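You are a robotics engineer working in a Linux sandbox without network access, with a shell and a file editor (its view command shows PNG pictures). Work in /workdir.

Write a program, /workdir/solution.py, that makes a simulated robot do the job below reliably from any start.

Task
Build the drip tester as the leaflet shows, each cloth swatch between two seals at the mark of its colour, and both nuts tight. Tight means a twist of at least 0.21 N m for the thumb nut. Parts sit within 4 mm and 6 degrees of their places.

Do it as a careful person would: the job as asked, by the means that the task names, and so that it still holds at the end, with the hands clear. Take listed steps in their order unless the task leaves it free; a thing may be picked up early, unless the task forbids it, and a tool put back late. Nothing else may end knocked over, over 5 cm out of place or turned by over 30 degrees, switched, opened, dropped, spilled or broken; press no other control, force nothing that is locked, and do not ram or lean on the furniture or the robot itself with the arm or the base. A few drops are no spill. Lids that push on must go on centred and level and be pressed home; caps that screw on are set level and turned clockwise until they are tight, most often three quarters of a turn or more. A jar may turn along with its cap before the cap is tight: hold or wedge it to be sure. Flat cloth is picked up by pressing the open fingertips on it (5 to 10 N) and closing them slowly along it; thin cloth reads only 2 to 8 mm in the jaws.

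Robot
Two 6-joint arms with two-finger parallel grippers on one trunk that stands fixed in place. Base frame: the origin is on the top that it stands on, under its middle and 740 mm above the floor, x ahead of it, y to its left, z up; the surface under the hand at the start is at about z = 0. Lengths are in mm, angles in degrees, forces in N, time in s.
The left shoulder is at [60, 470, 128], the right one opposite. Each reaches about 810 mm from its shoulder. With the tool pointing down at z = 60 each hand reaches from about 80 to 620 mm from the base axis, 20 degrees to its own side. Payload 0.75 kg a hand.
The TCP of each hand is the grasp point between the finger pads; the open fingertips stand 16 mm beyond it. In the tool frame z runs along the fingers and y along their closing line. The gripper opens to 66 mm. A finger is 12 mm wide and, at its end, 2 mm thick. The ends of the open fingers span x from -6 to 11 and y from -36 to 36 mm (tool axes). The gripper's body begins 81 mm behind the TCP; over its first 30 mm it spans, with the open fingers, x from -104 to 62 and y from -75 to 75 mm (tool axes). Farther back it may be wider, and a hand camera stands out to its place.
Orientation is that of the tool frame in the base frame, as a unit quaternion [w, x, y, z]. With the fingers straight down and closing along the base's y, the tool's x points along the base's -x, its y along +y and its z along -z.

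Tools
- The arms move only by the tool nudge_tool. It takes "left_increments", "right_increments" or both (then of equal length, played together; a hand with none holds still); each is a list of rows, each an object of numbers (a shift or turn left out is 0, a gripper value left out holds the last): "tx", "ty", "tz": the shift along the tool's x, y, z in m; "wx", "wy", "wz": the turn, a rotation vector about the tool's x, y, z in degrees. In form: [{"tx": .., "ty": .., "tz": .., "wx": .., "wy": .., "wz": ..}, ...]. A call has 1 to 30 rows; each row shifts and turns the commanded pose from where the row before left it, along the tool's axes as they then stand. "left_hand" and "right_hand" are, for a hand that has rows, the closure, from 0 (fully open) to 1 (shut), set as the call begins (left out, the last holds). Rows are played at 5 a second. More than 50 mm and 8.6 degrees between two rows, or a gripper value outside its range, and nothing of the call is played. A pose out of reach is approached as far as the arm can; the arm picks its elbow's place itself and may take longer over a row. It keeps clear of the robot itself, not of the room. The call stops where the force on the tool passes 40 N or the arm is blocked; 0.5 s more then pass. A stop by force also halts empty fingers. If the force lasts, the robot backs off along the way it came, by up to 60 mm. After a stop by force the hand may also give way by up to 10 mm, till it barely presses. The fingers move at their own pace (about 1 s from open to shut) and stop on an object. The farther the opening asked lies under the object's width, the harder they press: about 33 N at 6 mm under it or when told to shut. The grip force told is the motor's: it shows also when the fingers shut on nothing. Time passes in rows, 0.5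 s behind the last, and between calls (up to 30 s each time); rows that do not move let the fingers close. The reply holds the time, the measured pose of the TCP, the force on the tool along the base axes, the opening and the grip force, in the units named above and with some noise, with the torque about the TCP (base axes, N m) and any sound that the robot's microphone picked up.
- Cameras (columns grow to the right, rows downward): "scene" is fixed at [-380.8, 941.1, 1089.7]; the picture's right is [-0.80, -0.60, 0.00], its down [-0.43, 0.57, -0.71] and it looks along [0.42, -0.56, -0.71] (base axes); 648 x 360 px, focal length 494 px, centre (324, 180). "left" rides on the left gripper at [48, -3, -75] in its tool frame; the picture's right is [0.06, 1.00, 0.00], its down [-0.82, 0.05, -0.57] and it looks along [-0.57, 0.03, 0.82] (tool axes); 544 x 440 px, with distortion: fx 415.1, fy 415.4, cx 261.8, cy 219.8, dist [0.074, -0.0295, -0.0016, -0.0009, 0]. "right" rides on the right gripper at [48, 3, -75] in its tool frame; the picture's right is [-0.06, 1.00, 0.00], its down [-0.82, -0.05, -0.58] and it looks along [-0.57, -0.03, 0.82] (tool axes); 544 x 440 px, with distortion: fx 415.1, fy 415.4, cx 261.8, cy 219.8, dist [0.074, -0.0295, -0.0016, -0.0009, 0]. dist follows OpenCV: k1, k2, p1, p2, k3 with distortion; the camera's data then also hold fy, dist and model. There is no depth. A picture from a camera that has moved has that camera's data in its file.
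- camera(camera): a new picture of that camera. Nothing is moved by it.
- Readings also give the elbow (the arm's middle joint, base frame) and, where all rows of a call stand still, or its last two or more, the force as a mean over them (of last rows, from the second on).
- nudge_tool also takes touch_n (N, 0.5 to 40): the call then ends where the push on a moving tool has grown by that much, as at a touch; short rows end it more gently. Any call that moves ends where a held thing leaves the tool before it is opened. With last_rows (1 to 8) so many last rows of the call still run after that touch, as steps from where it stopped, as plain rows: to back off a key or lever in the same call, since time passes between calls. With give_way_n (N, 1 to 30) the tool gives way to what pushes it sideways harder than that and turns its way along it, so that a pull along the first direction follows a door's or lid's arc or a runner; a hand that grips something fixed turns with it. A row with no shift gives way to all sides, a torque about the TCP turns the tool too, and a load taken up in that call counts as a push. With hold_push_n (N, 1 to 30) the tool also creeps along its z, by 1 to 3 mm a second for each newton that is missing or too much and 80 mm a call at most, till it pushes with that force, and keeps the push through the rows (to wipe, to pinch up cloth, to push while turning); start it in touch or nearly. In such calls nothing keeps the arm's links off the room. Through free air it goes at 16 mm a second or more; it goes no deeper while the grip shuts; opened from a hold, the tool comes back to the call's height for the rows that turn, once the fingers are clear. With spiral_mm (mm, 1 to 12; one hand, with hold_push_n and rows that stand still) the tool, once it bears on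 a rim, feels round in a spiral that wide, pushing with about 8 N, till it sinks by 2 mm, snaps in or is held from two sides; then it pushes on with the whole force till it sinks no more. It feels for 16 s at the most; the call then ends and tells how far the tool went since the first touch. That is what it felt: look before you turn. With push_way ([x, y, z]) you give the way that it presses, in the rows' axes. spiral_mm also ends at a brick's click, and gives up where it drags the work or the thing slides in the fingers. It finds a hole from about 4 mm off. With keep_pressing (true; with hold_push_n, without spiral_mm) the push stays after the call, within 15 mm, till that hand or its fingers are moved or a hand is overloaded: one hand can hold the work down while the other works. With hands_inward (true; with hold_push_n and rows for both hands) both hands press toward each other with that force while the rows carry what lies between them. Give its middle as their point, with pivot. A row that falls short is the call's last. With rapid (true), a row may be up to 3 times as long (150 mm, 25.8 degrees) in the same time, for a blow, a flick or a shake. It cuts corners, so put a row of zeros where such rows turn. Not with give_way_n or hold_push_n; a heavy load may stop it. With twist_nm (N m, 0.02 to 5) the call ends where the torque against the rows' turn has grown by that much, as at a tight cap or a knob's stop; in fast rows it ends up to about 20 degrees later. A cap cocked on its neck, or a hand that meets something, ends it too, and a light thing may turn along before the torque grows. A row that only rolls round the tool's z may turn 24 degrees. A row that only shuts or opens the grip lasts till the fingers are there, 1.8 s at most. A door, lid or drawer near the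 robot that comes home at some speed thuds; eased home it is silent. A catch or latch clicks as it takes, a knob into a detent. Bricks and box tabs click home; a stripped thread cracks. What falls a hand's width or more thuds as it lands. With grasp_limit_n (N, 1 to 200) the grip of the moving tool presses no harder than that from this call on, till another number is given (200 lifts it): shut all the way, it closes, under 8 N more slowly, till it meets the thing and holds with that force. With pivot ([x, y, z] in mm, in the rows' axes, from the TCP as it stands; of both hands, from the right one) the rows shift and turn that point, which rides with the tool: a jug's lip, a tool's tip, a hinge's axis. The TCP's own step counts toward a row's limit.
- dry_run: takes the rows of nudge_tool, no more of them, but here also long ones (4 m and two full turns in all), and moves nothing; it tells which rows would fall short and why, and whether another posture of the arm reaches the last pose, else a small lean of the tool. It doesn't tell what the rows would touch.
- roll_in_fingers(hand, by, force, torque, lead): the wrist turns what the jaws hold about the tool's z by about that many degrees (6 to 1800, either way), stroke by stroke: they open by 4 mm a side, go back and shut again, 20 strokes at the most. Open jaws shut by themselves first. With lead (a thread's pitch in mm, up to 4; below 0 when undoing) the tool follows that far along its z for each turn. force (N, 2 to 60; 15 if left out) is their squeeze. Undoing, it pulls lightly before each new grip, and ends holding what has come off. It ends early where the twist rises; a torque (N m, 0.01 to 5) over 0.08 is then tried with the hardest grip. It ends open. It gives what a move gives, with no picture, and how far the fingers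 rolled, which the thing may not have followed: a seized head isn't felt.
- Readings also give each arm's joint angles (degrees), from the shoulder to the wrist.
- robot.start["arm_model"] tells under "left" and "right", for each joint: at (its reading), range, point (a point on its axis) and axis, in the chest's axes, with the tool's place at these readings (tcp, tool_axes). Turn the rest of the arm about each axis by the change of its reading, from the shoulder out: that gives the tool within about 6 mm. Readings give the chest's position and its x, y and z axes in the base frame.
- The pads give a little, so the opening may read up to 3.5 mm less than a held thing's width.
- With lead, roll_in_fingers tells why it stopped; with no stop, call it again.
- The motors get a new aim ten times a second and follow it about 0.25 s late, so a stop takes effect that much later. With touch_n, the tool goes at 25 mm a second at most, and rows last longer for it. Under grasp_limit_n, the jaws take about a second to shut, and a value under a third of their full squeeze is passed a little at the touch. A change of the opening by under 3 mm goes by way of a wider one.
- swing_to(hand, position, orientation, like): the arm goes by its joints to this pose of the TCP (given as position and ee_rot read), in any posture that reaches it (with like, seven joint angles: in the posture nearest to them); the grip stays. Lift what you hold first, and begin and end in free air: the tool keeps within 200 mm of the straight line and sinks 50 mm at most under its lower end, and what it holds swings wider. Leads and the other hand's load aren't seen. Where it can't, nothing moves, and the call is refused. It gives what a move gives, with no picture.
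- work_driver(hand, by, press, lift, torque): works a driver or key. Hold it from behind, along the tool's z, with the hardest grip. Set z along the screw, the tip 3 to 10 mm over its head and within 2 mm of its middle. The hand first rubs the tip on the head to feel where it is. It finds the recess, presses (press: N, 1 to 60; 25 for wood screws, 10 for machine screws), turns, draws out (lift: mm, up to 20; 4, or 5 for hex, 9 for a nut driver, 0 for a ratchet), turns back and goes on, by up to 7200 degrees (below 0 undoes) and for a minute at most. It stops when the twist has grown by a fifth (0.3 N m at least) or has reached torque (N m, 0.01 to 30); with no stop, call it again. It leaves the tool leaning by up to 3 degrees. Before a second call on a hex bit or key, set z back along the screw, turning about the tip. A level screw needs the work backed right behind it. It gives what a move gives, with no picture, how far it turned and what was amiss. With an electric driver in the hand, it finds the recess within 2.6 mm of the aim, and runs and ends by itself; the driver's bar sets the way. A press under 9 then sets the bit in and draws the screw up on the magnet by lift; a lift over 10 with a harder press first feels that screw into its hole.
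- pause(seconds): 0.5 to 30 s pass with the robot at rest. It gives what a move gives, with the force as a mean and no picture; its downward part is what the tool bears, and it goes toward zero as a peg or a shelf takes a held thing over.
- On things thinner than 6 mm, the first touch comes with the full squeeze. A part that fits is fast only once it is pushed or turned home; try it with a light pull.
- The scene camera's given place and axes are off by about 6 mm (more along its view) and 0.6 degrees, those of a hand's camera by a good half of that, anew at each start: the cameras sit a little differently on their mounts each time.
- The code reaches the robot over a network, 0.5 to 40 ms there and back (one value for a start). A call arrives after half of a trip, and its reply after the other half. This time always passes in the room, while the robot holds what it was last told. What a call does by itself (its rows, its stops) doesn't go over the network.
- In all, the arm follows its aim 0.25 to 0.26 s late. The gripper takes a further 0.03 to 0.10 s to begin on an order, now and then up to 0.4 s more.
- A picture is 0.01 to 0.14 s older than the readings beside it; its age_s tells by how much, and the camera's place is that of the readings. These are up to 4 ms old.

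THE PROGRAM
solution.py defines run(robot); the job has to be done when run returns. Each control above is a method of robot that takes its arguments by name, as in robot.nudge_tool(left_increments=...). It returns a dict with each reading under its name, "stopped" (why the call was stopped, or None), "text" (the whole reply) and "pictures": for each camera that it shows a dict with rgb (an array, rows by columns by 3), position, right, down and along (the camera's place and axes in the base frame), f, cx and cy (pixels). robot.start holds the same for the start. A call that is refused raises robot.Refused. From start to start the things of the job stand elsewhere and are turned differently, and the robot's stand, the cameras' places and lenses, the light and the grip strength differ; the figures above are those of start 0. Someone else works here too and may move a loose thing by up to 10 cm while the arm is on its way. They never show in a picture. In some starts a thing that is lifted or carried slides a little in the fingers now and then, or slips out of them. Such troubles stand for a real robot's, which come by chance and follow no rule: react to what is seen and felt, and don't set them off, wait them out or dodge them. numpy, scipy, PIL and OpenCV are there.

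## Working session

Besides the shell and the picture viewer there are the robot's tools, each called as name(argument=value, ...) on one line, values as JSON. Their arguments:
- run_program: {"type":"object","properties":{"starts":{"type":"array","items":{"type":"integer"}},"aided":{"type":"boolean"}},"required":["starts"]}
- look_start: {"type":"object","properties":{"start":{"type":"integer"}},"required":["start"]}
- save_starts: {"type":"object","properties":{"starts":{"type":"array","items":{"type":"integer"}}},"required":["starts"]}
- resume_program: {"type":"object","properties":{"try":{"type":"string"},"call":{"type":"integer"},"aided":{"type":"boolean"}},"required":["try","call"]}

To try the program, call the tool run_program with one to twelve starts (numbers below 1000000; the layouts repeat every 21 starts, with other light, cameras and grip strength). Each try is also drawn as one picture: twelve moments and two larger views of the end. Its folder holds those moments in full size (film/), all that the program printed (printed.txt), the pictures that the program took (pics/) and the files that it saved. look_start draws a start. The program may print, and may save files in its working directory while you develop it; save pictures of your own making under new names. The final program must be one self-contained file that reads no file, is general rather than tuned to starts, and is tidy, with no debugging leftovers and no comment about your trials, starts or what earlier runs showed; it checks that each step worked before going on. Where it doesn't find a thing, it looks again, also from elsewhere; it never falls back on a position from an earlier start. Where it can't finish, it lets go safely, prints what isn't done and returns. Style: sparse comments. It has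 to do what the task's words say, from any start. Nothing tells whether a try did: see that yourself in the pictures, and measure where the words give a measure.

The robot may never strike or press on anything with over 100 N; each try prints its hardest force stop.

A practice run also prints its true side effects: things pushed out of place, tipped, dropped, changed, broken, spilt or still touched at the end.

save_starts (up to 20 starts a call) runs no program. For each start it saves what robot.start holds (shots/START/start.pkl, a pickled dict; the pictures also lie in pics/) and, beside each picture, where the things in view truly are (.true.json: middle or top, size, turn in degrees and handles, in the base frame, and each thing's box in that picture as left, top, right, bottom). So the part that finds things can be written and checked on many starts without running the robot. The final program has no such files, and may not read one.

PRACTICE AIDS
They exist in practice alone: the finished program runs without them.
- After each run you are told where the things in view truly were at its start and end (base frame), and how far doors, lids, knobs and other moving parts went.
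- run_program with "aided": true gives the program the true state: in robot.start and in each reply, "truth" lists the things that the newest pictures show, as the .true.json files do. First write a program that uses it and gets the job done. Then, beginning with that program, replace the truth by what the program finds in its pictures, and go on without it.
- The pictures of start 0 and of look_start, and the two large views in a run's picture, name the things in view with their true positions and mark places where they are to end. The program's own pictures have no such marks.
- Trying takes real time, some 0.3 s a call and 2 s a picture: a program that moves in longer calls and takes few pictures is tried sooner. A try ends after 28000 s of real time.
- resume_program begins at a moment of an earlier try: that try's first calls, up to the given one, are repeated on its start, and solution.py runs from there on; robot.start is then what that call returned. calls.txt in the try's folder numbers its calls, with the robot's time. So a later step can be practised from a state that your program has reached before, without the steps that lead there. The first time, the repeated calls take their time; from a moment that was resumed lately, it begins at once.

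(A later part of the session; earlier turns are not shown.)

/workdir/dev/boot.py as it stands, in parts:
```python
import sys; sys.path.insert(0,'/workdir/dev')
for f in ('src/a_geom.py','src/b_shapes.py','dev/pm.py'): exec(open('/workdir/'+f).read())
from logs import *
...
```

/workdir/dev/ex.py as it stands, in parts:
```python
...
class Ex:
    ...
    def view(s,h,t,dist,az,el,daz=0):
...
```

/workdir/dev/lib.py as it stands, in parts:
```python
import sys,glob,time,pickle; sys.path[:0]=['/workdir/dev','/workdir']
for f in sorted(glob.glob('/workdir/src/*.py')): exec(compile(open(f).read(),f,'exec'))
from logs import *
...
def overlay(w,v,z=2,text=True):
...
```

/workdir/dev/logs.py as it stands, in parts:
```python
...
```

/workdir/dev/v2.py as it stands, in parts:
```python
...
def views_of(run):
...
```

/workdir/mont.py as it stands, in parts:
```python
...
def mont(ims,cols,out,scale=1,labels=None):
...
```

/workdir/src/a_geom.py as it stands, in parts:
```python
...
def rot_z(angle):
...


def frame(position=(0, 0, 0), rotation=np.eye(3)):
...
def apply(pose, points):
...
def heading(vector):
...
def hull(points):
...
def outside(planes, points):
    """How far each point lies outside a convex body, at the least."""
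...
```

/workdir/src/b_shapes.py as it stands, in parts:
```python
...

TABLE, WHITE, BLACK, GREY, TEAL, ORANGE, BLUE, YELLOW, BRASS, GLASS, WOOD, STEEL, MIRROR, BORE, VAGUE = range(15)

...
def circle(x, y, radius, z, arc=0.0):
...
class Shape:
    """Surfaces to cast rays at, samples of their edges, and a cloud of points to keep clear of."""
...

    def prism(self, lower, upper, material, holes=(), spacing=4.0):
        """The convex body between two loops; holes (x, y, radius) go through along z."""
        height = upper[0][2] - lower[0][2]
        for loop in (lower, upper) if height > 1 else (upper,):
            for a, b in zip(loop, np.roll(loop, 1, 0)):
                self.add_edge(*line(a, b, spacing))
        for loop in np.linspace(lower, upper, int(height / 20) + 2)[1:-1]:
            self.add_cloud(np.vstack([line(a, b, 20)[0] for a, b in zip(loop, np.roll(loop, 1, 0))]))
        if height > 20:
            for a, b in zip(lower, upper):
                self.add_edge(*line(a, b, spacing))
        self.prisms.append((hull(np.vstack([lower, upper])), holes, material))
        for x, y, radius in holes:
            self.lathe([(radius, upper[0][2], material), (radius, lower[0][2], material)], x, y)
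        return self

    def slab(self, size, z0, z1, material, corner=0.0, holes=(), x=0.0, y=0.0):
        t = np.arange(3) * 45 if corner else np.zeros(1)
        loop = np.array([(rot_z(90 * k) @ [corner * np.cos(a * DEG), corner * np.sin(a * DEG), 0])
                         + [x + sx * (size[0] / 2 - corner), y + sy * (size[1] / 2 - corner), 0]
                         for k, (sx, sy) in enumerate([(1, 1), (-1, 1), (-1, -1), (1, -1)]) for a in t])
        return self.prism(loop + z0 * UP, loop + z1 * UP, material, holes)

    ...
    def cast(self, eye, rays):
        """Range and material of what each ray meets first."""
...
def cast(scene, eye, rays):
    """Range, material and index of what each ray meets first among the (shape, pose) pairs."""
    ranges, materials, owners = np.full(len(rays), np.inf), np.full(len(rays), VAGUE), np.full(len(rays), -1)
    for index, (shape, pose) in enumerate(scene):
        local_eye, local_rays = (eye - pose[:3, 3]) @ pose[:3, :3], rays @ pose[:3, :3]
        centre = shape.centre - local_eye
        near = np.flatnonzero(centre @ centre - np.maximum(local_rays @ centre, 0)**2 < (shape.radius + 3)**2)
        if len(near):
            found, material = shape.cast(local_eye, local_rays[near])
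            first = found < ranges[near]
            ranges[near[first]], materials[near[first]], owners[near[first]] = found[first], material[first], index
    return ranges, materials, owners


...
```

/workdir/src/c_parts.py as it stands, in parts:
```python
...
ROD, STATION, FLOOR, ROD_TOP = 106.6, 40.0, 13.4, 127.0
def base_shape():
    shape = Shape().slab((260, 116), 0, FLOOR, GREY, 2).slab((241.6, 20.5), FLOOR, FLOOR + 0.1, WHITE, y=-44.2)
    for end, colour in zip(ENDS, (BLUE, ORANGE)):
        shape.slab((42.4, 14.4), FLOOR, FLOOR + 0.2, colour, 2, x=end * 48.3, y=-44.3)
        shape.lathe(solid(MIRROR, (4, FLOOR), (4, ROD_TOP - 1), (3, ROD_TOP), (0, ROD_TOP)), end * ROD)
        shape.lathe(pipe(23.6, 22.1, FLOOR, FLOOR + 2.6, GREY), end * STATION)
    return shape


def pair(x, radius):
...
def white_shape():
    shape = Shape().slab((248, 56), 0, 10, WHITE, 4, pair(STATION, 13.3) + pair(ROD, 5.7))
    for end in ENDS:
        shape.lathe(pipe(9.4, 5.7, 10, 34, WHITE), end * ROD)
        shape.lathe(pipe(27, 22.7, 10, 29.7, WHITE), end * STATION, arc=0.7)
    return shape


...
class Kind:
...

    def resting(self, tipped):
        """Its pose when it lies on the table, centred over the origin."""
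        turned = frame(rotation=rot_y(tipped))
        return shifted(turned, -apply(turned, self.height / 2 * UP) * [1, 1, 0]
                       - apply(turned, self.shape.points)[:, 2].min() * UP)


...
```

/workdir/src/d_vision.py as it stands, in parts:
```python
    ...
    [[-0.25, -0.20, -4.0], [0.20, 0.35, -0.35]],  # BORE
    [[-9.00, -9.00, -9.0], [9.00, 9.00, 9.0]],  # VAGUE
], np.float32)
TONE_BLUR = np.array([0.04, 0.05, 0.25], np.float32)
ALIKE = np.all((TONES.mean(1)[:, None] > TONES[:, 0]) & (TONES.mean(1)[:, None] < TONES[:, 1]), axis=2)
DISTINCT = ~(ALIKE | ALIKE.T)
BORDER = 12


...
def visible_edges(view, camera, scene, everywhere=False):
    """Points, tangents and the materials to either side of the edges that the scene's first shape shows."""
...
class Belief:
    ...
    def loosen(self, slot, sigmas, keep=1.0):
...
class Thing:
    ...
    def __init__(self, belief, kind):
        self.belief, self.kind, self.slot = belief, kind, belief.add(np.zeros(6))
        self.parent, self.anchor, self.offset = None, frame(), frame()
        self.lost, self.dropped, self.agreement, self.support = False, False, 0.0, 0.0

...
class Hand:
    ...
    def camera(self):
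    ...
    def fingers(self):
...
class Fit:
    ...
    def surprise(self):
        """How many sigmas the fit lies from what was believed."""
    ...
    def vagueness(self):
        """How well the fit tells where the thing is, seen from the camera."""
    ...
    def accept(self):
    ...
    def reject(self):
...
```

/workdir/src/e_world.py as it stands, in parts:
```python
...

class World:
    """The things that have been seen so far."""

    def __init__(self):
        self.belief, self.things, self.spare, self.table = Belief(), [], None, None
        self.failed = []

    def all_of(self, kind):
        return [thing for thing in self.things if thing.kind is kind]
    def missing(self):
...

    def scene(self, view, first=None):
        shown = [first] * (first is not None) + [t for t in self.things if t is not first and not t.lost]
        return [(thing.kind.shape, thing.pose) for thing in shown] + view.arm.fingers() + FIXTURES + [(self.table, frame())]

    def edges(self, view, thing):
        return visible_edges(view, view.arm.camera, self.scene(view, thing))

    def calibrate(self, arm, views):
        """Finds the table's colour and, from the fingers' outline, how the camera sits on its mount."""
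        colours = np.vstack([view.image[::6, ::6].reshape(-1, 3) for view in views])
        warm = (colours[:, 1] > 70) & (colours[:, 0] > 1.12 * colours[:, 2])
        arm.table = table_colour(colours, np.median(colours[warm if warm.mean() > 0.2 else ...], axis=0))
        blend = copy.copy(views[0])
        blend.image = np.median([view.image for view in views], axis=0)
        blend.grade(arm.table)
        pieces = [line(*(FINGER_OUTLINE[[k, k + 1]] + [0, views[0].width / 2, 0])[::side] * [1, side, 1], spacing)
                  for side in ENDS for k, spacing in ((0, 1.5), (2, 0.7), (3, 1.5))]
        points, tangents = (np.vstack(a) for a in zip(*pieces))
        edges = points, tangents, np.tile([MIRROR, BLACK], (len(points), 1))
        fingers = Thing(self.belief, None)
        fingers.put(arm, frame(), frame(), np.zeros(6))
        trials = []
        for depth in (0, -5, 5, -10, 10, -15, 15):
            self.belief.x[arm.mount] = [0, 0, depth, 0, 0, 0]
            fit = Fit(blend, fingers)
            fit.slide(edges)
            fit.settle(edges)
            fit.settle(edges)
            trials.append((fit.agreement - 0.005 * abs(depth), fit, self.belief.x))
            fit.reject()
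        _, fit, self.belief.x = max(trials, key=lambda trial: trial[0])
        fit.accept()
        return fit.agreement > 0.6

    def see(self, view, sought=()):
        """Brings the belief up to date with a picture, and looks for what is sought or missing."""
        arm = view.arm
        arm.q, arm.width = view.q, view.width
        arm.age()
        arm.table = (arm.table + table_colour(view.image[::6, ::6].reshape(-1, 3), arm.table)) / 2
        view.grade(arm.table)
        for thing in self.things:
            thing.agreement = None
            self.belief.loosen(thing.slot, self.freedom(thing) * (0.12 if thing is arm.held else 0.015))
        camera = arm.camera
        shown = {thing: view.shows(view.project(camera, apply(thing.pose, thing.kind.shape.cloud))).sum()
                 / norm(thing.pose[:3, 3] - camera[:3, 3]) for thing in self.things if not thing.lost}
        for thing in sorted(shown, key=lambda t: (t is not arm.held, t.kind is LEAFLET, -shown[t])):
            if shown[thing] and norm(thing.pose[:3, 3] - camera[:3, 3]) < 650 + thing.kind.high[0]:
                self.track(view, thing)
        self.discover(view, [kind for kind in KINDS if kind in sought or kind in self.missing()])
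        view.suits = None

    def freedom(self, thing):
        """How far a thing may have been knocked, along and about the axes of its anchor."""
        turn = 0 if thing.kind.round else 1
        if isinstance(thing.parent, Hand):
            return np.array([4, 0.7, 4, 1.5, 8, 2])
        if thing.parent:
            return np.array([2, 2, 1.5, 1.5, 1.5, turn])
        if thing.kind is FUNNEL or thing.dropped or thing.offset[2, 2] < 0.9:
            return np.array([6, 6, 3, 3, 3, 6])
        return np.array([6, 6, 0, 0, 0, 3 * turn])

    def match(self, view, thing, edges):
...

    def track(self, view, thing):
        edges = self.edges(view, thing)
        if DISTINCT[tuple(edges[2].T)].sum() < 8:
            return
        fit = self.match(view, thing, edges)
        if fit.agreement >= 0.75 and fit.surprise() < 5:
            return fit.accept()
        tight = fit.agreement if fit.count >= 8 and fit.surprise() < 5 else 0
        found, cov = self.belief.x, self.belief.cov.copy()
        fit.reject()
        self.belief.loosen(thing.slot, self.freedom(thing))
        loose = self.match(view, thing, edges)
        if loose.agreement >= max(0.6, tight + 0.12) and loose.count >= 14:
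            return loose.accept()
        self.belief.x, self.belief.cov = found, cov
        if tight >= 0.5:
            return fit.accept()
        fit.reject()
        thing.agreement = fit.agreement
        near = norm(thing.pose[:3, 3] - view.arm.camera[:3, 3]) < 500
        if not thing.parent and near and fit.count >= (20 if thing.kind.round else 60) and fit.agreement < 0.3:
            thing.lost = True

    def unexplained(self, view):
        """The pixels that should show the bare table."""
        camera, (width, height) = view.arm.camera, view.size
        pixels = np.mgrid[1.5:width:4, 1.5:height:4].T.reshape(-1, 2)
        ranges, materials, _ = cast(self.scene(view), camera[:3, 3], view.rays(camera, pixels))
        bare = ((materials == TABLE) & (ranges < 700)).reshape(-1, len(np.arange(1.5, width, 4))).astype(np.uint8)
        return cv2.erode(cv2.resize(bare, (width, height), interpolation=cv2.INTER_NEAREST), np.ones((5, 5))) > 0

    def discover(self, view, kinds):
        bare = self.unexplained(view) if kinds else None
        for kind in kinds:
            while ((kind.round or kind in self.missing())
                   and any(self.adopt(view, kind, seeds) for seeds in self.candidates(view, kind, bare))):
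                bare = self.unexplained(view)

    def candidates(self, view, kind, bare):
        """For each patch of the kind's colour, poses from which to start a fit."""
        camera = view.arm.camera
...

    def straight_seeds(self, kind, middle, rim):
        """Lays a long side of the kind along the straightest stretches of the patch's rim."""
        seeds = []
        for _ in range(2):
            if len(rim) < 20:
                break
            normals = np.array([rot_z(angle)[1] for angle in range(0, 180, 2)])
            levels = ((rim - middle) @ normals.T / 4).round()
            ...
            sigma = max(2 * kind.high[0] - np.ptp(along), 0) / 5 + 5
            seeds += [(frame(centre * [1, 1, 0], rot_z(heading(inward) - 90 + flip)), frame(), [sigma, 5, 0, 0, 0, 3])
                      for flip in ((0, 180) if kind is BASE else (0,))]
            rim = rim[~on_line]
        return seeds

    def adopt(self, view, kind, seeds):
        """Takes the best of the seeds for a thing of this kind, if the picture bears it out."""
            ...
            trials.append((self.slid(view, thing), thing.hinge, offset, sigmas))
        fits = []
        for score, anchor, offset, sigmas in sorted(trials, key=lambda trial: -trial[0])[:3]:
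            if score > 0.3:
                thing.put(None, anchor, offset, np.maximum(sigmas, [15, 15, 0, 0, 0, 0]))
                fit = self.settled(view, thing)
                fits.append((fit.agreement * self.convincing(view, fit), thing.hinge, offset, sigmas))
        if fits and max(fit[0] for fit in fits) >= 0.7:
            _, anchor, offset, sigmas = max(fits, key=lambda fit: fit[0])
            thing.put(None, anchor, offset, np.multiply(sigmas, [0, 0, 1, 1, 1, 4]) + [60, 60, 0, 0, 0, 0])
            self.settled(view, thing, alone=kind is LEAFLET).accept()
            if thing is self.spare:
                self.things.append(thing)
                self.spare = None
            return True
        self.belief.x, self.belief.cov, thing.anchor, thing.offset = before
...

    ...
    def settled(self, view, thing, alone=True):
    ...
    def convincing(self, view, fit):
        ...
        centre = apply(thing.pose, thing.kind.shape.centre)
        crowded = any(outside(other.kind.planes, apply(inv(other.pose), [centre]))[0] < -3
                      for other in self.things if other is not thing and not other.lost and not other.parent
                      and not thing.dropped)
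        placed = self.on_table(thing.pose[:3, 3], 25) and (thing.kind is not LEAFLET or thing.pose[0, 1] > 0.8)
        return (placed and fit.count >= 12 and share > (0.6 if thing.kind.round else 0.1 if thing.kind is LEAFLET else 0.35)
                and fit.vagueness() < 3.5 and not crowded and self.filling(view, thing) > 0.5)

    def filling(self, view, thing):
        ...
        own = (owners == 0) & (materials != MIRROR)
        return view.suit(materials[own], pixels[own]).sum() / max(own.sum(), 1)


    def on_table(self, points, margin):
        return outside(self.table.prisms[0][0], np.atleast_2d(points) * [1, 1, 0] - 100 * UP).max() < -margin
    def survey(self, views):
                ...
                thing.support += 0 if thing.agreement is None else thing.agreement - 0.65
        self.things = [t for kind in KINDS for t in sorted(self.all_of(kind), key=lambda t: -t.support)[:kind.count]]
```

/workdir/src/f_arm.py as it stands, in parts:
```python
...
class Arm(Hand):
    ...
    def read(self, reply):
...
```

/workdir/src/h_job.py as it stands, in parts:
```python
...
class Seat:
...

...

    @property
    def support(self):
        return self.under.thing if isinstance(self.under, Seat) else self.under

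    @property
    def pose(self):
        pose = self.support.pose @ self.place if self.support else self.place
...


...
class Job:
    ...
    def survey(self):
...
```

```bash
cd /workdir; cp -r src src_017; cat dev/v2.py; grep -h SEATED runs/017_start*/trace.txt | awk '{print $NF}' | sort -n | cut -c1-4 | tr '\n' ' '; python - <<'E'
import re
def sub(f,a,b,n=1):
    s=open(f).read(); assert s.count(a)>=1,(f,a); open(f,'w').write(s.replace(a,b) if n==0 else s.replace(a,b,n))
f='src/b_shapes.py'
sub(f,"TABLE, WHITE, BLACK, GREY, TEAL, ORANGE, BLUE, YELLOW, BRASS, GLASS, WOOD, STEEL, MIRROR, BORE, VAGUE = range(15)",
"""(TABLE, WHITE, BLACK, GREY, TEAL, ORANGE, BLUE, YELLOW, BRASS, GLASS, WOOD, STEEL,
 MIRROR, BORE, VAGUE, BACKDROP) = range(16)""")
sub(f,"def prism(self, lower, upper, material, holes=(), spacing=4.0):","def prism(self, lower, upper, material, holes=(), spacing=4.0, side=None):")
sub(f,"""        self.prisms.append((hull(np.vstack([lower, upper])), holes, material))
""","""        self.prisms.append((hull(np.vstack([lower, upper])), holes, material if side is None else side))
        if side is not None:
            self.prisms.append((hull(np.vstack([upper, upper + 0.02 * UP])), holes, material))
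""")
sub(f,"holes=(), x=0.0, y=0.0):","holes=(), x=0.0, y=0.0, side=None):")
sub(f,"loop + z1 * UP, material, holes)","loop + z1 * UP, material, holes, side=side)")
sub(f,"np.full(len(rays), VAGUE)","np.full(len(rays), BACKDROP)")
f='src/c_parts.py'
sub(f,"Shape().slab((260, 116), 0, FLOOR, GREY, 2).slab(","Shape().slab((260, 116), 0, FLOOR, GREY, 2, side=MIRROR)\n    shape.slab(")
sub(f,"pair(STATION, 13.3) + pair(ROD, 5.7))","pair(STATION, 13.3) + pair(ROD, 5.7), side=MIRROR)")
f='src/d_vision.py'
sub(f,"""    [[-9.00, -9.00, -9.0], [9.00, 9.00, 9.0]],  # VAGUE
""","""    [[-9.00, -9.00, -9.0], [9.00, 9.00, 9.0]],  # VAGUE
    [[-9.00, -9.00, -9.0], [9.00, 9.00, 9.0]],  # BACKDROP
""")
sub(f,"""DISTINCT = ~(ALIKE | ALIKE.T)
""","""DISTINCT = ~(ALIKE | ALIKE.T)
DISTINCT[BACKDROP, BLACK:GLASS] = DISTINCT[BLACK:GLASS, BACKDROP] = True
""")
E
```

```text
# survey evaluation over many logs: python v2.py 8_0 8_1 ...
from lib import *
import json,multiprocessing as mp,os
def truth_of(start):
    out=[]
    for f in glob.glob(f'/workdir/shots/{start%21}/pics/*.true.json'):
        d=json.load(open(f)); out+= d if isinstance(d,list) else d.get('things',d.get('truth'))
    return out
def views_of(run):
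    L=load(run); w=World(); H={h:Hand(w.belief,h) for h in SIDE}; views=[]; last=L[0][3]; truth=[]
    for k,n,kw,r,dt in L:
        truth+=r.get('truth',[])
        if n=='nudge_tool': last=r
        if n=='camera' and kw['camera']!='scene':
            h=kw['camera']; H[h].q=inverse(h,rpose(last,h)); H[h].width=last[h+'_grip_width']
            v=View(r['pictures'][h],H[h]); v.k=k; views.append(v)
    ok=[w.calibrate(H[h],[v for v in views if v.arm is H[h]][:8]) for h in SIDE]
    return w,H,views,truth,ok
def one(run):
    cv2.setNumThreads(1)
    w,H,views,truth,ok=views_of(run); t=time.time()
    see=World.see; seen=set()
    def s2(s,*a): see(s,*a); seen.update(s.things)
    World.see=s2; w.survey(views); World.see=see; truth+=truth_of(int(run.split('_')[1])); tb=w.table.cloud
    out=[];errs=[]
    for th in w.things:
        c=apply(th.pose,th.kind.height/2*UP); d=[np.array(a['centre'][:2])-c[:2] for a in truth if NAME.get(a['name'])==th.kind.name]; d=min(d,key=norm) if d else None
        if d is not None and norm(d)<15 and not th.lost: errs.append(norm(d))
        elif th.kind not in (NUT,BLOCK,LEAFLET,FUNNEL,TUBE) or th.lost or len(w.all_of(th.kind))>th.kind.count: out.append('%s%s@%.0f,%.0f'%(th.kind.name,'?'*th.lost,*c[:2])+('/%.0f'%heading(th.pose[:,0]) if not th.kind.round else ''))
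        if th.pose[2,2]<.99: out.append('%s tilt %.0f'%(th.kind.name,angle_between(th.pose[:3,2],UP)))
    out+=['[pruned %s@%.0f,%.0f %.2f]'%(t.kind.name,*t.pose[:2,3],t.support) for t in seen if t not in w.things]+['(weak %s %.2f)'%(t.kind.name,t.support) for t in w.things if t.support<.3]
    return '%s %s %.0fs err %.1f/%.1f miss %s | %s'%(run,'' if all(ok) else ok,time.time()-t,np.mean(errs),max(errs),[k.name for k in w.missing()],' '.join(out))
if __name__=='__main__':
    with mp.Pool(2) as p:
        for s in p.imap(one,sys.argv[1:]): print(s,flush=True)
None None None None None None None None None None None None None None None None 0.13 0.36 0.57 0.62 0.63 0.63 0.64 0.65 0.65 0.65 0.66 0.66 0.66 0.66 0.66 0.66 0.66 0.67 0.67 0.69 0.7 0.7 0.72 0.73 0.73 0.74 0.74 0.75 0.75 0.75 0.75 0.75 0.76 0.76 0.76 0.76 0.76 0.77 0.77 0.77 0.78 0.78 0.8 0.8 0.80 0.80 0.80 0.80 0.81 0.82 0.82 0.82 0.82 0.83 0.83 0.83 0.83 0.85 0.86 0.86 0.87 0.88 0.88 0.88 0.88 0.88 0.88 0.89 0.89 0.9 0.90 0.91 0.92 0.92 0.92 0.93 0.93 0.94 0.94 0.94 0.94 0.95 0.95 0.95 0.95 0.96 0.96 0.96 1.0 1.0 1.0 1.0 1.0 1.0 1.0 1.0 1.0 1.0 1.0 1.0 1.0 1.0 1.0 1.0 1.0 1.0 1.0 1.0 1.0 1.0 1.0 1.0 1.0 1.0 1.0 
```

```bash
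cd /workdir; cat > dev/ed.py <<'E'
def sub(f,a,b):
    f='/workdir/src/'+{'a':'a_geom','b':'b_shapes','c':'c_parts','d':'d_vision','e':'e_world','f':'f_arm','g':'g_plan','h':'h_job'}[f]+'.py'
    s=open(f).read(); assert s.count(a)==1,(f,s.count(a),a); open(f,'w').write(s.replace(a,b))
def between(f,a,z,b):
    f='/workdir/src/'+{'a':'a_geom','b':'b_shapes','c':'c_parts','d':'d_vision','e':'e_world','f':'f_arm','g':'g_plan','h':'h_job'}[f]+'.py'
    s=open(f).read(); assert s.count(a)==1,(f,s.count(a),a); i=s.index(a); j=s.index(z,i+len(a)) if z else len(s); open(f,'w').write(s[:i]+b+s[j:])
E
cd dev; python - <<'E'
from ed import *
sub('d','''    @property
    def hinge(self):''','''    @property
    def root(self):
        return self.parent.root if isinstance(self.parent, Thing) else self

    @property
    def hinge(self):''')
between('e','    def scene(self, view, first=None):','    def calibrate','''    def scene(self, view, first=None):
        shown = [first] * (first is not None) + [
            t for t in self.things if t is not first and (not t.root.lost or first and t.root is first.root)]
        return [(thing.kind.shape, thing.pose) for thing in shown] + view.arm.fingers() + FIXTURES + [(self.table, frame())]

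    def edges(self, view, thing):
        """The edges that a thing shows, with those of all that is built on it, in its own frame."""
        pieces = []
        for member in [thing] + [t for t in self.things if t.root is thing and t is not thing]:
            points, tangents, sides = visible_edges(view, view.arm.camera, self.scene(view, member))
            relative = inv(thing.pose) @ member.pose
            pieces.append((apply(relative, points), tangents @ relative[:3, :3].T, sides))
        return [np.vstack(piece) for piece in zip(*pieces)]

''')
sub('e',"for thing in self.things if not thing.lost}","for thing in self.things if not thing.root.lost}")
sub('e',"key=lambda t: (t is not arm.held, t.kind is LEAFLET, -shown[t])):\n            if shown[thing] and norm",
 "key=lambda t: (t is not arm.held, t.kind is LEAFLET, t.root is not t, -shown[t])):\n            if shown[thing] and not thing.root.lost and norm")
between('e','    def track(self, view, thing):','    def straight_seeds','''    def track(self, view, thing):
        """Fits a thing where it is believed to be; only a clearly better fit may move it farther."""
        edges = self.edges(view, thing)
        if DISTINCT[tuple(edges[2].T)].sum() < 8:
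            return
        fit = self.match(view, thing, edges)
        tight = fit.agreement if fit.count >= 8 and fit.surprise() < 5 else 0
        if tight >= 0.85:
            return fit.accept()
        found, cov = self.belief.x, self.belief.cov.copy()
        large = not (thing.kind.round or thing.parent)
        for leeway in (1, 5) if large else (1,):
            fit.reject()
            self.belief.loosen(thing.slot, self.freedom(thing) * leeway)
            loose = self.match(view, thing, edges)
            telling = loose.count >= 50 and loose.agreement >= 0.75 and loose.vagueness() < 2 if large else loose.count >= 14
            if telling and loose.agreement >= max(0.6, tight + 0.12):
                return loose.accept()
        self.belief.x, self.belief.cov = found, cov
        if tight >= 0.5:
            return fit.accept()
        fit.reject()
        thing.agreement = fit.agreement
        near = norm(thing.pose[:3, 3] - view.arm.camera[:3, 3]) < 500
        if not thing.parent and near and fit.count >= (20 if thing.kind.round else 60) and fit.agreement < 0.3:
            thing.lost = True

    def unexplained(self, view):
        """The pixels that should show the bare table, and those that don't look as they should."""
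        camera, (width, height) = view.arm.camera, view.size
        pixels = np.mgrid[1.5:width:4, 1.5:height:4].T
        ranges, materials, _ = cast(self.scene(view), camera[:3, 3], view.rays(camera, pixels.reshape(-1, 2)))
        expected = cv2.resize(np.where(ranges < 700, materials, VAGUE).reshape(pixels.shape[:2]).astype(np.uint8),
                              (width, height), interpolation=cv2.INTER_NEAREST)
        odd = (np.take_along_axis(view.suits, expected[None], 0)[0] < 128).astype(np.uint8)
        return (cv2.erode((expected == TABLE).astype(np.uint8), np.ones((5, 5))) > 0,
                cv2.morphologyEx(odd, cv2.MORPH_OPEN, np.ones((5, 5))) > 0)

    def discover(self, view, kinds):
        bare, odd = self.unexplained(view) if kinds else (None, None)
        for kind in kinds:
            while kind.round or kind in self.missing():
                astray = bool(kind.width) and any(thing.lost for thing in self.all_of(kind))
                if not any(self.adopt(view, kind, seeds) for seeds in self.candidates(view, kind, bare | odd & astray, astray)):
                    break
                bare, odd = self.unexplained(view)

    def candidates(self, view, kind, where, astray):
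        """For each patch of the kind's colour, poses from which to start a fit."""
        eye = view.arm.camera[:3, 3]
        size = kind.high - kind.low
        patches = cv2.morphologyEx(((view.suits[kind.colour] > 128) & where).astype(np.uint8), cv2.MORPH_OPEN, np.ones((2, 2)))
        _, labels, stats, _ = cv2.connectedComponentsWithStats(cv2.morphologyEx(patches, cv2.MORPH_CLOSE, np.ones((3, 3))))
        by_table = cv2.dilate(view.suits[TABLE], np.ones((7, 7))) > 200

        def dropped(mask, height):
            return view.dropped(np.argwhere(mask)[:, ::-1], height)

        for label in 1 + np.argsort(-stats[1:, cv2.CC_STAT_AREA])[:8]:
            if stats[label, cv2.CC_STAT_AREA] < 25:
                break
            patch = labels == label
            level = kind.middle(0) if kind.round else 7 * (kind is not LEAFLET)
            middle = dropped(patch, level).mean(0)
            area = stats[label, cv2.CC_STAT_AREA] * (norm(middle - eye) / view.lens[0, 0])**2
            if area < 0.15 * min(size[0] * size[1], 40000) or area > (4 + 4 * astray) * size[0] * max(size[1:]):
                continue
            if kind.round:
                yield self.round_seeds(view, kind, middle, astray)
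            else:
                yield [seed for floor in ((0, 10, 25, 50, 80, 110) if astray else (0,)) for seed in self.straight_seeds(
                    kind, on_sight(eye, middle, level + floor), dropped(patch & by_table, level + floor), floor)]

    def floors(self, view, kind, middle, rise):
        """The heights of the surfaces that may bear a thing whose middle, `rise` above them, is seen at `middle`."""
        heights, above = np.arange(4, 280, 4), 1e5 * UP
        rays = (on_sight(view.arm.camera[:3, 3], middle, heights[:, None, None] + rise)
                + circle(0, 0, 0.4 * kind.width, 0)[0][::3] - above)
        scene = [(thing.kind.shape, thing.pose) for thing in self.things if not thing.root.lost and not isinstance(thing.parent, Hand)]
        rays /= norm(rays, axis=2, keepdims=True)
        tops = (above[2] + rays[..., 2] * cast(scene, above, rays.reshape(-1, 3))[0].reshape(rays.shape[:2])).max(1)
        return list(tops[np.abs(tops - heights) <= 2])

    def round_seeds(self, view, kind, middle, astray):
        seeds = []
        for tipped in (0, *kind.rests, *LEANS * astray) if astray or kind is FUNNEL else (0,):
            lying, rise, sigma = 0 < tipped < 180, kind.middle(tipped), 5 + 0.15 * kind.height
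            others = self.floors(view, kind, middle, rise) if astray else [SEAL.height] * (kind is FUNNEL and not tipped)
            for floor in [0, *others]:
                free = bool(floor or tipped or kind is FUNNEL)
                place = on_sight(view.arm.camera[:3, 3], middle, floor + rise) - rise * UP
                sigmas = [sigma, sigma, 2.5 * free, (2 + 3 * astray) * free, (4 + 3 * astray) * free, 10 * lying]
                seeds += [(frame(place, rot_z(yaw)), kind.resting(tipped), sigmas)
                          for yaw in range(0, 360, 20 if tipped in kind.rests else 60)[:None if lying else 1]]
        return seeds

''')
sub('e','def straight_seeds(self, kind, middle, rim):','def straight_seeds(self, kind, middle, rim, floor):')
sub('e','''            seeds += [(frame(centre * [1, 1, 0], rot_z(heading(inward) - 90 + flip)), frame(), [sigma, 5, 0, 0, 0, 3])
                      for flip in ((0, 180) if kind is BASE else (0,))]''','''            sigmas = [sigma, 5, 10, 8, 6, 3] if floor else [sigma, 5, 0, 0, 0, 3]
            seeds += [(frame([*centre[:2], floor], rot_z(heading(inward) - 90 + flip)), frame(), sigmas)
                      for flip in ((0, 180) if kind is BASE else (0,))]''')
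between('e','        fits = []\n','            if thing is self.spare:','''        fits = []
        trials.sort(key=lambda trial: -trial[0] - 0.1 * (not trial[3][2]))
        for score, anchor, offset, sigmas in trials[:6 if lost else 3]:
            if score > 0.3:
                thing.put(None, anchor, offset, np.maximum(sigmas, [15, 15, 0, 0, 0, 0]))
                fit = self.settled(view, thing)
                if fit.agreement >= 0.7 and self.convincing(view, fit):
                    fits.append((fit.agreement + 0.05 * (not sigmas[2]), thing.hinge, offset, sigmas))
        if fits:
            _, anchor, offset, sigmas = max(fits, key=lambda fit: fit[0])
            thing.put(None, anchor, offset, np.multiply(sigmas, [0, 0, 1, 1, 1, 4]) + [60, 60, 0, 0, 0, 0])
            thing.askew = thing.askew or bool(sigmas[2])
            self.settled(view, thing, alone=kind is LEAFLET).accept()
''')
sub('e','''        if thing.kind is FUNNEL or thing.dropped or thing.offset[2, 2] < 0.9:
            return np.array([6, 6, 3, 3, 3, 6])''','''        if thing.askew or thing.kind is FUNNEL:
            return np.array([6, 6, 3, 5, 5, 6])''')
sub('e','''        crowded = any(outside(other.kind.planes, apply(inv(other.pose), [centre]))[0] < -3
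                      for other in self.things if other is not thing and not other.lost and not other.parent
                      and not thing.dropped)''','''        crowded = not thing.lost and any(outside(other.kind.planes, apply(inv(other.pose), [centre]))[0] < -3
                                         for other in self.things if not other.lost and not other.parent)''')
sub('e','''        return (placed and fit.count >= 12 and share > (0.6 if thing.kind.round else 0.1 if thing.kind is LEAFLET else 0.35)
                and fit.vagueness()''','''        needed = 0.1 if thing.kind is LEAFLET else 0.6 if thing.kind.round and not thing.lost else 0.35
        return (placed and fit.count >= 12 and share > needed
                and fit.vagueness()''')
sub('e','''max(own.sum(), 1)


''','''max(own.sum(), 1)

''')
sub('e','''class World:''','''LEANS = (15, 35)


def on_sight(eye, point, height):
    """Where the line from the eye through a point has this height."""
    return eye + (point - eye) * (eye[2] - height) / (eye[2] - point[2])


class World:''')
sub('d',"self.lost, self.dropped, self.agreement","self.lost, self.askew, self.agreement")
sub('c','''    def resting(self, tipped):''','''    def middle(self, tipped):
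        """The height of what shows most of its colour when it lies on the table."""
        share = 1 if self.colour == STEEL and not tipped else 0.55
        return apply(self.resting(tipped), share * self.height * UP)[2]

    def resting(self, tipped):''')
E
cd ..; export OMP_NUM_THREADS=1 OPENBLAS_NUM_THREADS=1; ls runs | grep -E "^008|^017" | tr '\n' ' '; time python dev/v2.py 8_0 8_1 8_4 8_5 2>&1 | cut -c1-250
```

```text
008_start0 008_start1 008_start10 008_start11 008_start2 008_start3 008_start4 008_start5 008_start6 008_start7 008_start8 008_start9 017_start12 017_start13 017_start14 017_start15 017_start16 017_start17 017_start18 017_start19 017_start20 017_start21 017_start22 017_start25 8_0  9s err 6.7/11.2 miss [] | funnel tilt 75
8_1  11s err 6.1/9.2 miss ['tube'] | 
8_4  9s err 4.3/6.3 miss [] | [pruned sleeve@44,-6 0.13]
8_5  10s err 2.8/5.2 miss [] | (weak wooden block -0.05)
real	0m23.217s
user	0m42.182s
sys	0m0.471s
```

```bash
cd /workdir/dev; python - <<'E'
from ed import *
sub('e','''        self.failed = []
''','''        self.surveyed, self.failed = False, []
''')
sub('e','''    def scene(self''','''    def astray(self, kind):
        """Whether a part of this kind has gone, and may now lie anyhow and on anything."""
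        return self.surveyed and kind.width > 0 and any(thing.lost for thing in self.all_of(kind))

    def scene(self''')
sub('e','''                astray = bool(kind.width) and any(thing.lost for thing in self.all_of(kind))
                if not any(self.adopt(view, kind, seeds) for seeds in self.candidates(view, kind, bare | odd & astray, astray)):
                    break
''','''                where = bare | odd if self.astray(kind) else bare
                if not any(self.adopt(view, kind, seeds) for seeds in self.candidates(view, kind, where)):
                    break
''')
sub('e','def candidates(self, view, kind, where, astray):','def candidates(self, view, kind, where):')
sub('e','''        eye = view.arm.camera[:3, 3]
        size = kind.high - kind.low
''','''        eye, size, astray = view.arm.camera[:3, 3], kind.high - kind.low, self.astray(kind)
''')
sub('e','self.round_seeds(view, kind, middle, astray)','self.round_seeds(view, kind, middle)')
sub('e','''def round_seeds(self, view, kind, middle, astray):
        seeds = []''','''def round_seeds(self, view, kind, middle):
        seeds, astray = [], self.astray(kind)''')
sub('e','trials[:6 if lost else 3]','trials[:6 if self.astray(kind) else 3]')
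sub('e','''        crowded = not thing.lost and any(outside(other.kind.planes, apply(inv(other.pose), [centre]))[0] < -3
                                         for other in self.things if not other.lost and not other.parent)''',
'''        astray = self.astray(thing.kind)
        crowded = not astray and any(outside(other.kind.planes, apply(inv(other.pose), [centre]))[0] < -3
                                     for other in self.things if not other.lost and not other.parent)''')
sub('e',"thing.kind.round and not thing.lost else","thing.kind.round and not astray else")
sub('e','''[:kind.count]]
''','''[:kind.count]]
        self.surveyed = True
''')
E
sed -i "s#glob.glob('/workdir/src/\*.py')#glob.glob(os.environ.get('SRC','/workdir/src')+'/*.py')#; s/^import sys,glob,time,pickle;/import os,sys,glob,time,pickle;/" lib.py; head -2 lib.py; cd ..; export OMP_NUM_THREADS=1 OPENBLAS_NUM_THREADS=1
sed -i "s/    ok=\[w.calibrate/    views=views[:16]\n    ok=[w.calibrate/" dev/v2.py
A="8_0 8_1 8_2 8_3 8_4 8_5 8_6 8_7 8_8 8_9 8_10 8_11 17_12 17_13 17_14 17_15 17_16 17_17 17_18 17_19 17_20"
python dev/v2.py $A 2>&1 | cut -c1-200 > tmp/new.txt; SRC=/workdir/src_017 python dev/v2.py $A 2>&1 | cut -c1-200 > tmp/old.txt; paste -d'\n' tmp/old.txt tmp/new.txt
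```

```text
import os,sys,glob,time,pickle; sys.path[:0]=['/workdir/dev','/workdir']
for f in sorted(glob.glob(os.environ.get('SRC','/workdir/src')+'/*.py')): exec(compile(open(f).read(),f,'exec'))
8_0  9s err 6.7/11.2 miss [] | funnel tilt 75
8_0  10s err 6.7/11.2 miss [] | funnel tilt 75
8_1  11s err 6.0/9.2 miss ['tube'] | 
8_1  11s err 6.1/9.2 miss ['tube'] | 
8_2  11s err 2.3/3.8 miss [] | [pruned sleeve@-16,38 0.17] (weak leaflet -1.88)
8_2  10s err 2.3/3.4 miss [] | (weak leaflet -1.12)
8_3  9s err 3.2/4.5 miss [] | [pruned sleeve@-6,-43 0.22] [pruned sleeve@38,-8 -0.66] (weak yoke 0.26)
8_3  9s err 3.5/4.5 miss [] | [pruned sleeve@38,6 0.16] [pruned sleeve@30,-22 -0.05] (weak yoke 0.28)
8_4  9s err 10.2/14.1 miss [] | yoke@546,-501/30
8_4  9s err 4.3/6.3 miss [] | [pruned sleeve@44,-6 0.13]
8_5  11s err 2.4/5.0 miss [] | (weak wooden block 0.26) (weak nut 0.22)
8_5  11s err 2.8/5.2 miss [] | (weak wooden block -0.05)
8_6  9s err 5.7/9.0 miss [] | funnel tilt 77 [pruned sleeve@28,21 -0.38]
8_6  10s err 5.9/8.7 miss [] | funnel tilt 76 [pruned sleeve@28,21 -0.35] (weak leaflet -0.29)
8_7  9s err 5.8/8.4 miss [] | funnel tilt 68 [pruned sleeve@-21,35 -0.00]
8_7  14s err 5.7/10.4 miss ['white plate', 'wooden block', 'funnel', 'sleeve'] | white plate?@365,-268/-59 (weak white plate -0.95) (weak leaflet -5.27)
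8_8  10s err 1.3/2.3 miss [] | (weak yoke 0.26)
8_8  11s err 1.2/2.4 miss [] | (weak yoke 0.10)
8_9  8s err 2.6/5.9 miss [] | 
8_9  10s err 2.6/6.1 miss [] | [pruned sleeve@710,-266 0.04]
8_10  8s err 3.4/5.6 miss [] | (weak wooden block 0.27)
8_10  10s err 3.5/5.8 miss [] | (weak leaflet 0.02)
8_11  9s err 5.4/8.2 miss ['wooden block'] | wooden block?@425,360/90 [pruned sleeve@709,210 -0.04] (weak wooden block -0.11) (weak nut 0.26)
8_11  10s err 3.7/7.0 miss ['wooden block'] | wooden block?@424,357/-90 [pruned sleeve@710,206 0.15] [pruned sleeve@-17,39 0.05] (weak wooden block -0.14)
17_12  8s err 5.9/7.2 miss [] | [pruned sleeve@714,-386 0.13]
17_12  8s err 6.0/6.9 miss [] | [pruned sleeve@713,-383 0.08]
17_13  9s err 3.6/7.2 miss ['wooden block', 'seal'] | wooden block?@422,453/-91 seal@238,532 (weak funnel 0.29) (weak nut 0.15)
17_13  10s err 3.6/7.3 miss ['wooden block', 'seal'] | wooden block?@422,453/-91 seal@238,532 [pruned sleeve@-19,37 0.15] (weak funnel 0.20) (weak nut 0.18)
17_14  8s err 2.2/4.5 miss [] | seal@353,407 sleeve@267,410 [pruned sleeve@33,-20 0.14] (weak wooden block 0.16)
17_14  10s err 2.2/4.7 miss [] | seal@353,407 sleeve@267,410 [pruned sleeve@34,-20 0.13] [pruned sleeve@40,-7 -0.49] (weak wooden block -0.05)
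17_15  9s err 2.3/5.1 miss [] | (weak funnel 0.28)
17_15  10s err 1.6/3.4 miss [] | [pruned sleeve@707,-201 -0.45] (weak funnel 0.30)
17_16  9s err 2.7/4.4 miss [] | seal@264,511
17_16  10s err 1.7/2.9 miss [] | seal@263,510 [pruned sleeve@-18,33 0.03] (weak leaflet -6.18)
17_17  9s err 3.8/6.8 miss ['wooden block', 'tube'] | wooden block?@415,460/-89 cup@135,617 orange hoop@272,-357 (weak yoke 0.15)
17_17  10s err 3.0/5.5 miss ['wooden block', 'tube'] | wooden block?@414,458/90 cup@136,615 orange hoop@272,-355 [pruned sleeve@-5,-44 -0.01] [pruned sleeve@707,-197 -0.33] [pruned sleeve@33,21 -0.75]
17_18  8s err 11.0/13.7 miss ['nut'] | teal plate@384,-246/91 orange hoop@358,-591
17_18  9s err 4.6/6.9 miss ['nut'] | orange hoop@361,-584
17_19  11s err 3.1/5.1 miss ['nut'] | funnel tilt 69 seal@241,489 sleeve@287,573 [pruned sleeve@-17,34 0.23]
17_19  11s err 2.7/3.7 miss ['nut'] | funnel tilt 69 seal@240,489 sleeve@287,572 [pruned sleeve@-15,34 0.26]
17_20  9s err 2.2/4.3 miss [] | (weak nut 0.28)
17_20  9s err 2.4/4.7 miss [] | 
```

```bash
cd /workdir; cat > dev/v11.py <<'E'
from v2 import *
run=sys.argv[1]; w,H,views,truth,ok=views_of(run); see=World.see; ims=[]; n=[0]
def s2(s,v,*a):
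    see(s,v,*a); print(n[0],v.arm.name[0],v.k,s.belief.x[v.arm.joints][:6],' '.join('%s:%.2f%s'%(t.kind.name[:4],t.agreement,'?'*t.lost) for t in s.things if t.agreement is not None))
    cv2.imwrite('/workdir/tmp/s%02d.jpg'%n[0],overlay(s,v)); n[0]+=1
World.see=s2; w.survey(views)
E
export OMP_NUM_THREADS=1 OPENBLAS_NUM_THREADS=1; python dev/v11.py 8_7 | cut -c1-220
```

```text
0 l 6 [ 0.06  0.07  0.04 -2.03  0.02  0.41] base:0.89 whit:0.88 nut:0.93 nut:0.97
1 l 8 [ 0.18  0.34 -0.35 -2.51 -0.52 -1.16] base:1.00 whit:0.00 nut:0.84 teal:0.91 leaf:0.82 tube:0.81
2 l 10 [ 0.2   0.38 -0.41 -2.51 -0.53 -1.08] teal:1.00 leaf:0.37
3 l 12 [ 0.2   0.38 -0.41 -2.51 -0.53 -1.08] leaf:0.00
4 l 14 [ 0.2   0.38 -0.41 -2.51 -0.53 -1.08] leaf:0.04
5 l 16 [ 0.15 -0.19 -0.37 -2.4  -0.61 -1.14] leaf:0.00 funn:0.85 cup:1.00 seal:1.00 seal:1.00 slee:0.96
6 l 18 [ 0.39  0.29 -0.46 -2.62 -0.61 -1.22] base:1.00 teal:0.93 leaf:0.50 seal:1.00 seal:1.00 cup:1.00 seal:1.00 seal:0.99
7 l 20 [ 0.12  0.66 -0.52 -2.58 -0.56 -1.23] base:0.87 nut:1.00 teal:1.00 leaf:0.70 cup:1.00 seal:1.00 seal:1.00 oran:1.00
8 r 23 [-0.37 -0.22  0.11  0.76  0.68 -2.97] base:0.82 nut:0.68 oran:1.00
9 r 25 [-0.6  -0.23  0.2   0.74  0.4  -3.24] base:0.96 whit:0.12? teal:0.93 leaf:0.64 tube:0.72 yoke:0.96
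10 r 27 [-0.67 -0.12  0.06  0.74  0.52 -3.26] teal:0.95 tube:0.86 yoke:0.84 blue:1.00
11 r 29 [-0.66 -0.07 -0.    0.62  0.47 -3.34] yoke:0.71
12 r 31 [-0.66 -0.07 -0.    0.62  0.47 -3.34] 
13 r 33 [-0.66 -0.07 -0.    0.62  0.47 -3.34] 
14 r 35 [-0.71  0.41 -0.19  0.68  0.76 -3.38] nut:0.77 teal:1.00 tube:0.92 yoke:0.56 blue:1.00
15 r 37 [-0.73  0.37 -0.17  0.74  0.74 -3.39] nut:0.92 nut:0.54 teal:1.00 tube:1.00 yoke:0.55 tube:0.90
16 r 37 [-0.73  0.37 -0.17  0.75  0.73 -3.39] nut:0.92 nut:0.57 teal:1.00 tube:1.00 yoke:0.53 tube:0.90
17 r 35 [-0.74  0.4  -0.19  0.75  0.75 -3.4 ] nut:0.73 teal:1.00 tube:0.96 yoke:0.59 blue:1.00 tube:0.96
18 r 33 [-0.74  0.4  -0.19  0.75  0.75 -3.4 ] 
19 r 31 [-0.74  0.4  -0.19  0.75  0.75 -3.4 ] 
20 r 29 [-0.79  0.46 -0.22  0.76  0.73 -3.44] yoke:0.81
21 r 27 [-0.76  0.46 -0.21  0.75  0.7  -3.43] teal:1.00 tube:0.86 yoke:0.83 blue:0.98
22 r 25 [-0.77  0.48 -0.22  0.76  0.72 -3.44] base:0.98 teal:0.93 leaf:0.42 tube:0.73 yoke:0.98
23 r 23 [-0.73  0.44 -0.24  0.79  0.83 -3.4 ] base:0.81 nut:0.68 oran:1.00
24 l 20 [ 1.29  0.47 -0.45 -2.72 -0.54 -1.24] base:0.88 nut:1.00 teal:1.00 cup:1.00 seal:1.00 seal:1.00 oran:0.98
25 l 18 [ 1.31  0.45 -0.45 -2.76 -0.52 -1.23] base:1.00 teal:0.93 leaf:0.50 seal:1.00 seal:1.00 cup:1.00 seal:1.00 seal:0.98
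26 l 16 [ 1.3   0.42 -0.47 -2.77 -0.58 -1.28] leaf:0.00 funn:0.90 cup:1.00 seal:1.00 seal:1.00 slee:0.94 seal:0.98 seal:1.00
27 l 14 [ 1.3   0.42 -0.47 -2.77 -0.58 -1.28] leaf:0.00
28 l 12 [ 1.3   0.42 -0.47 -2.77 -0.58 -1.28] leaf:0.00
29 l 10 [ 1.32  0.44 -0.5  -2.78 -0.59 -1.25] teal:1.00 leaf:0.07
30 l 8 [ 1.26  0.45 -0.49 -2.75 -0.59 -1.3 ] base:1.00 nut:0.90 teal:0.91 leaf:0.43 tube:0.94 yoke:0.77 blue:0.95
31 l 6 [ 1.32  0.38 -0.47 -2.77 -0.59 -1.26] base:0.90 nut:0.92 nut:0.97 teal:0.95 yoke:0.86 tube:1.00
```

```bash
cd /workdir; python -c "
from mont import mont
mont(['tmp/s%02d.jpg'%k for k in (0,1,2,3,5,9)],3,'tmp/m.png',0.55,list('012359'))"
```

```text
(no output)
```

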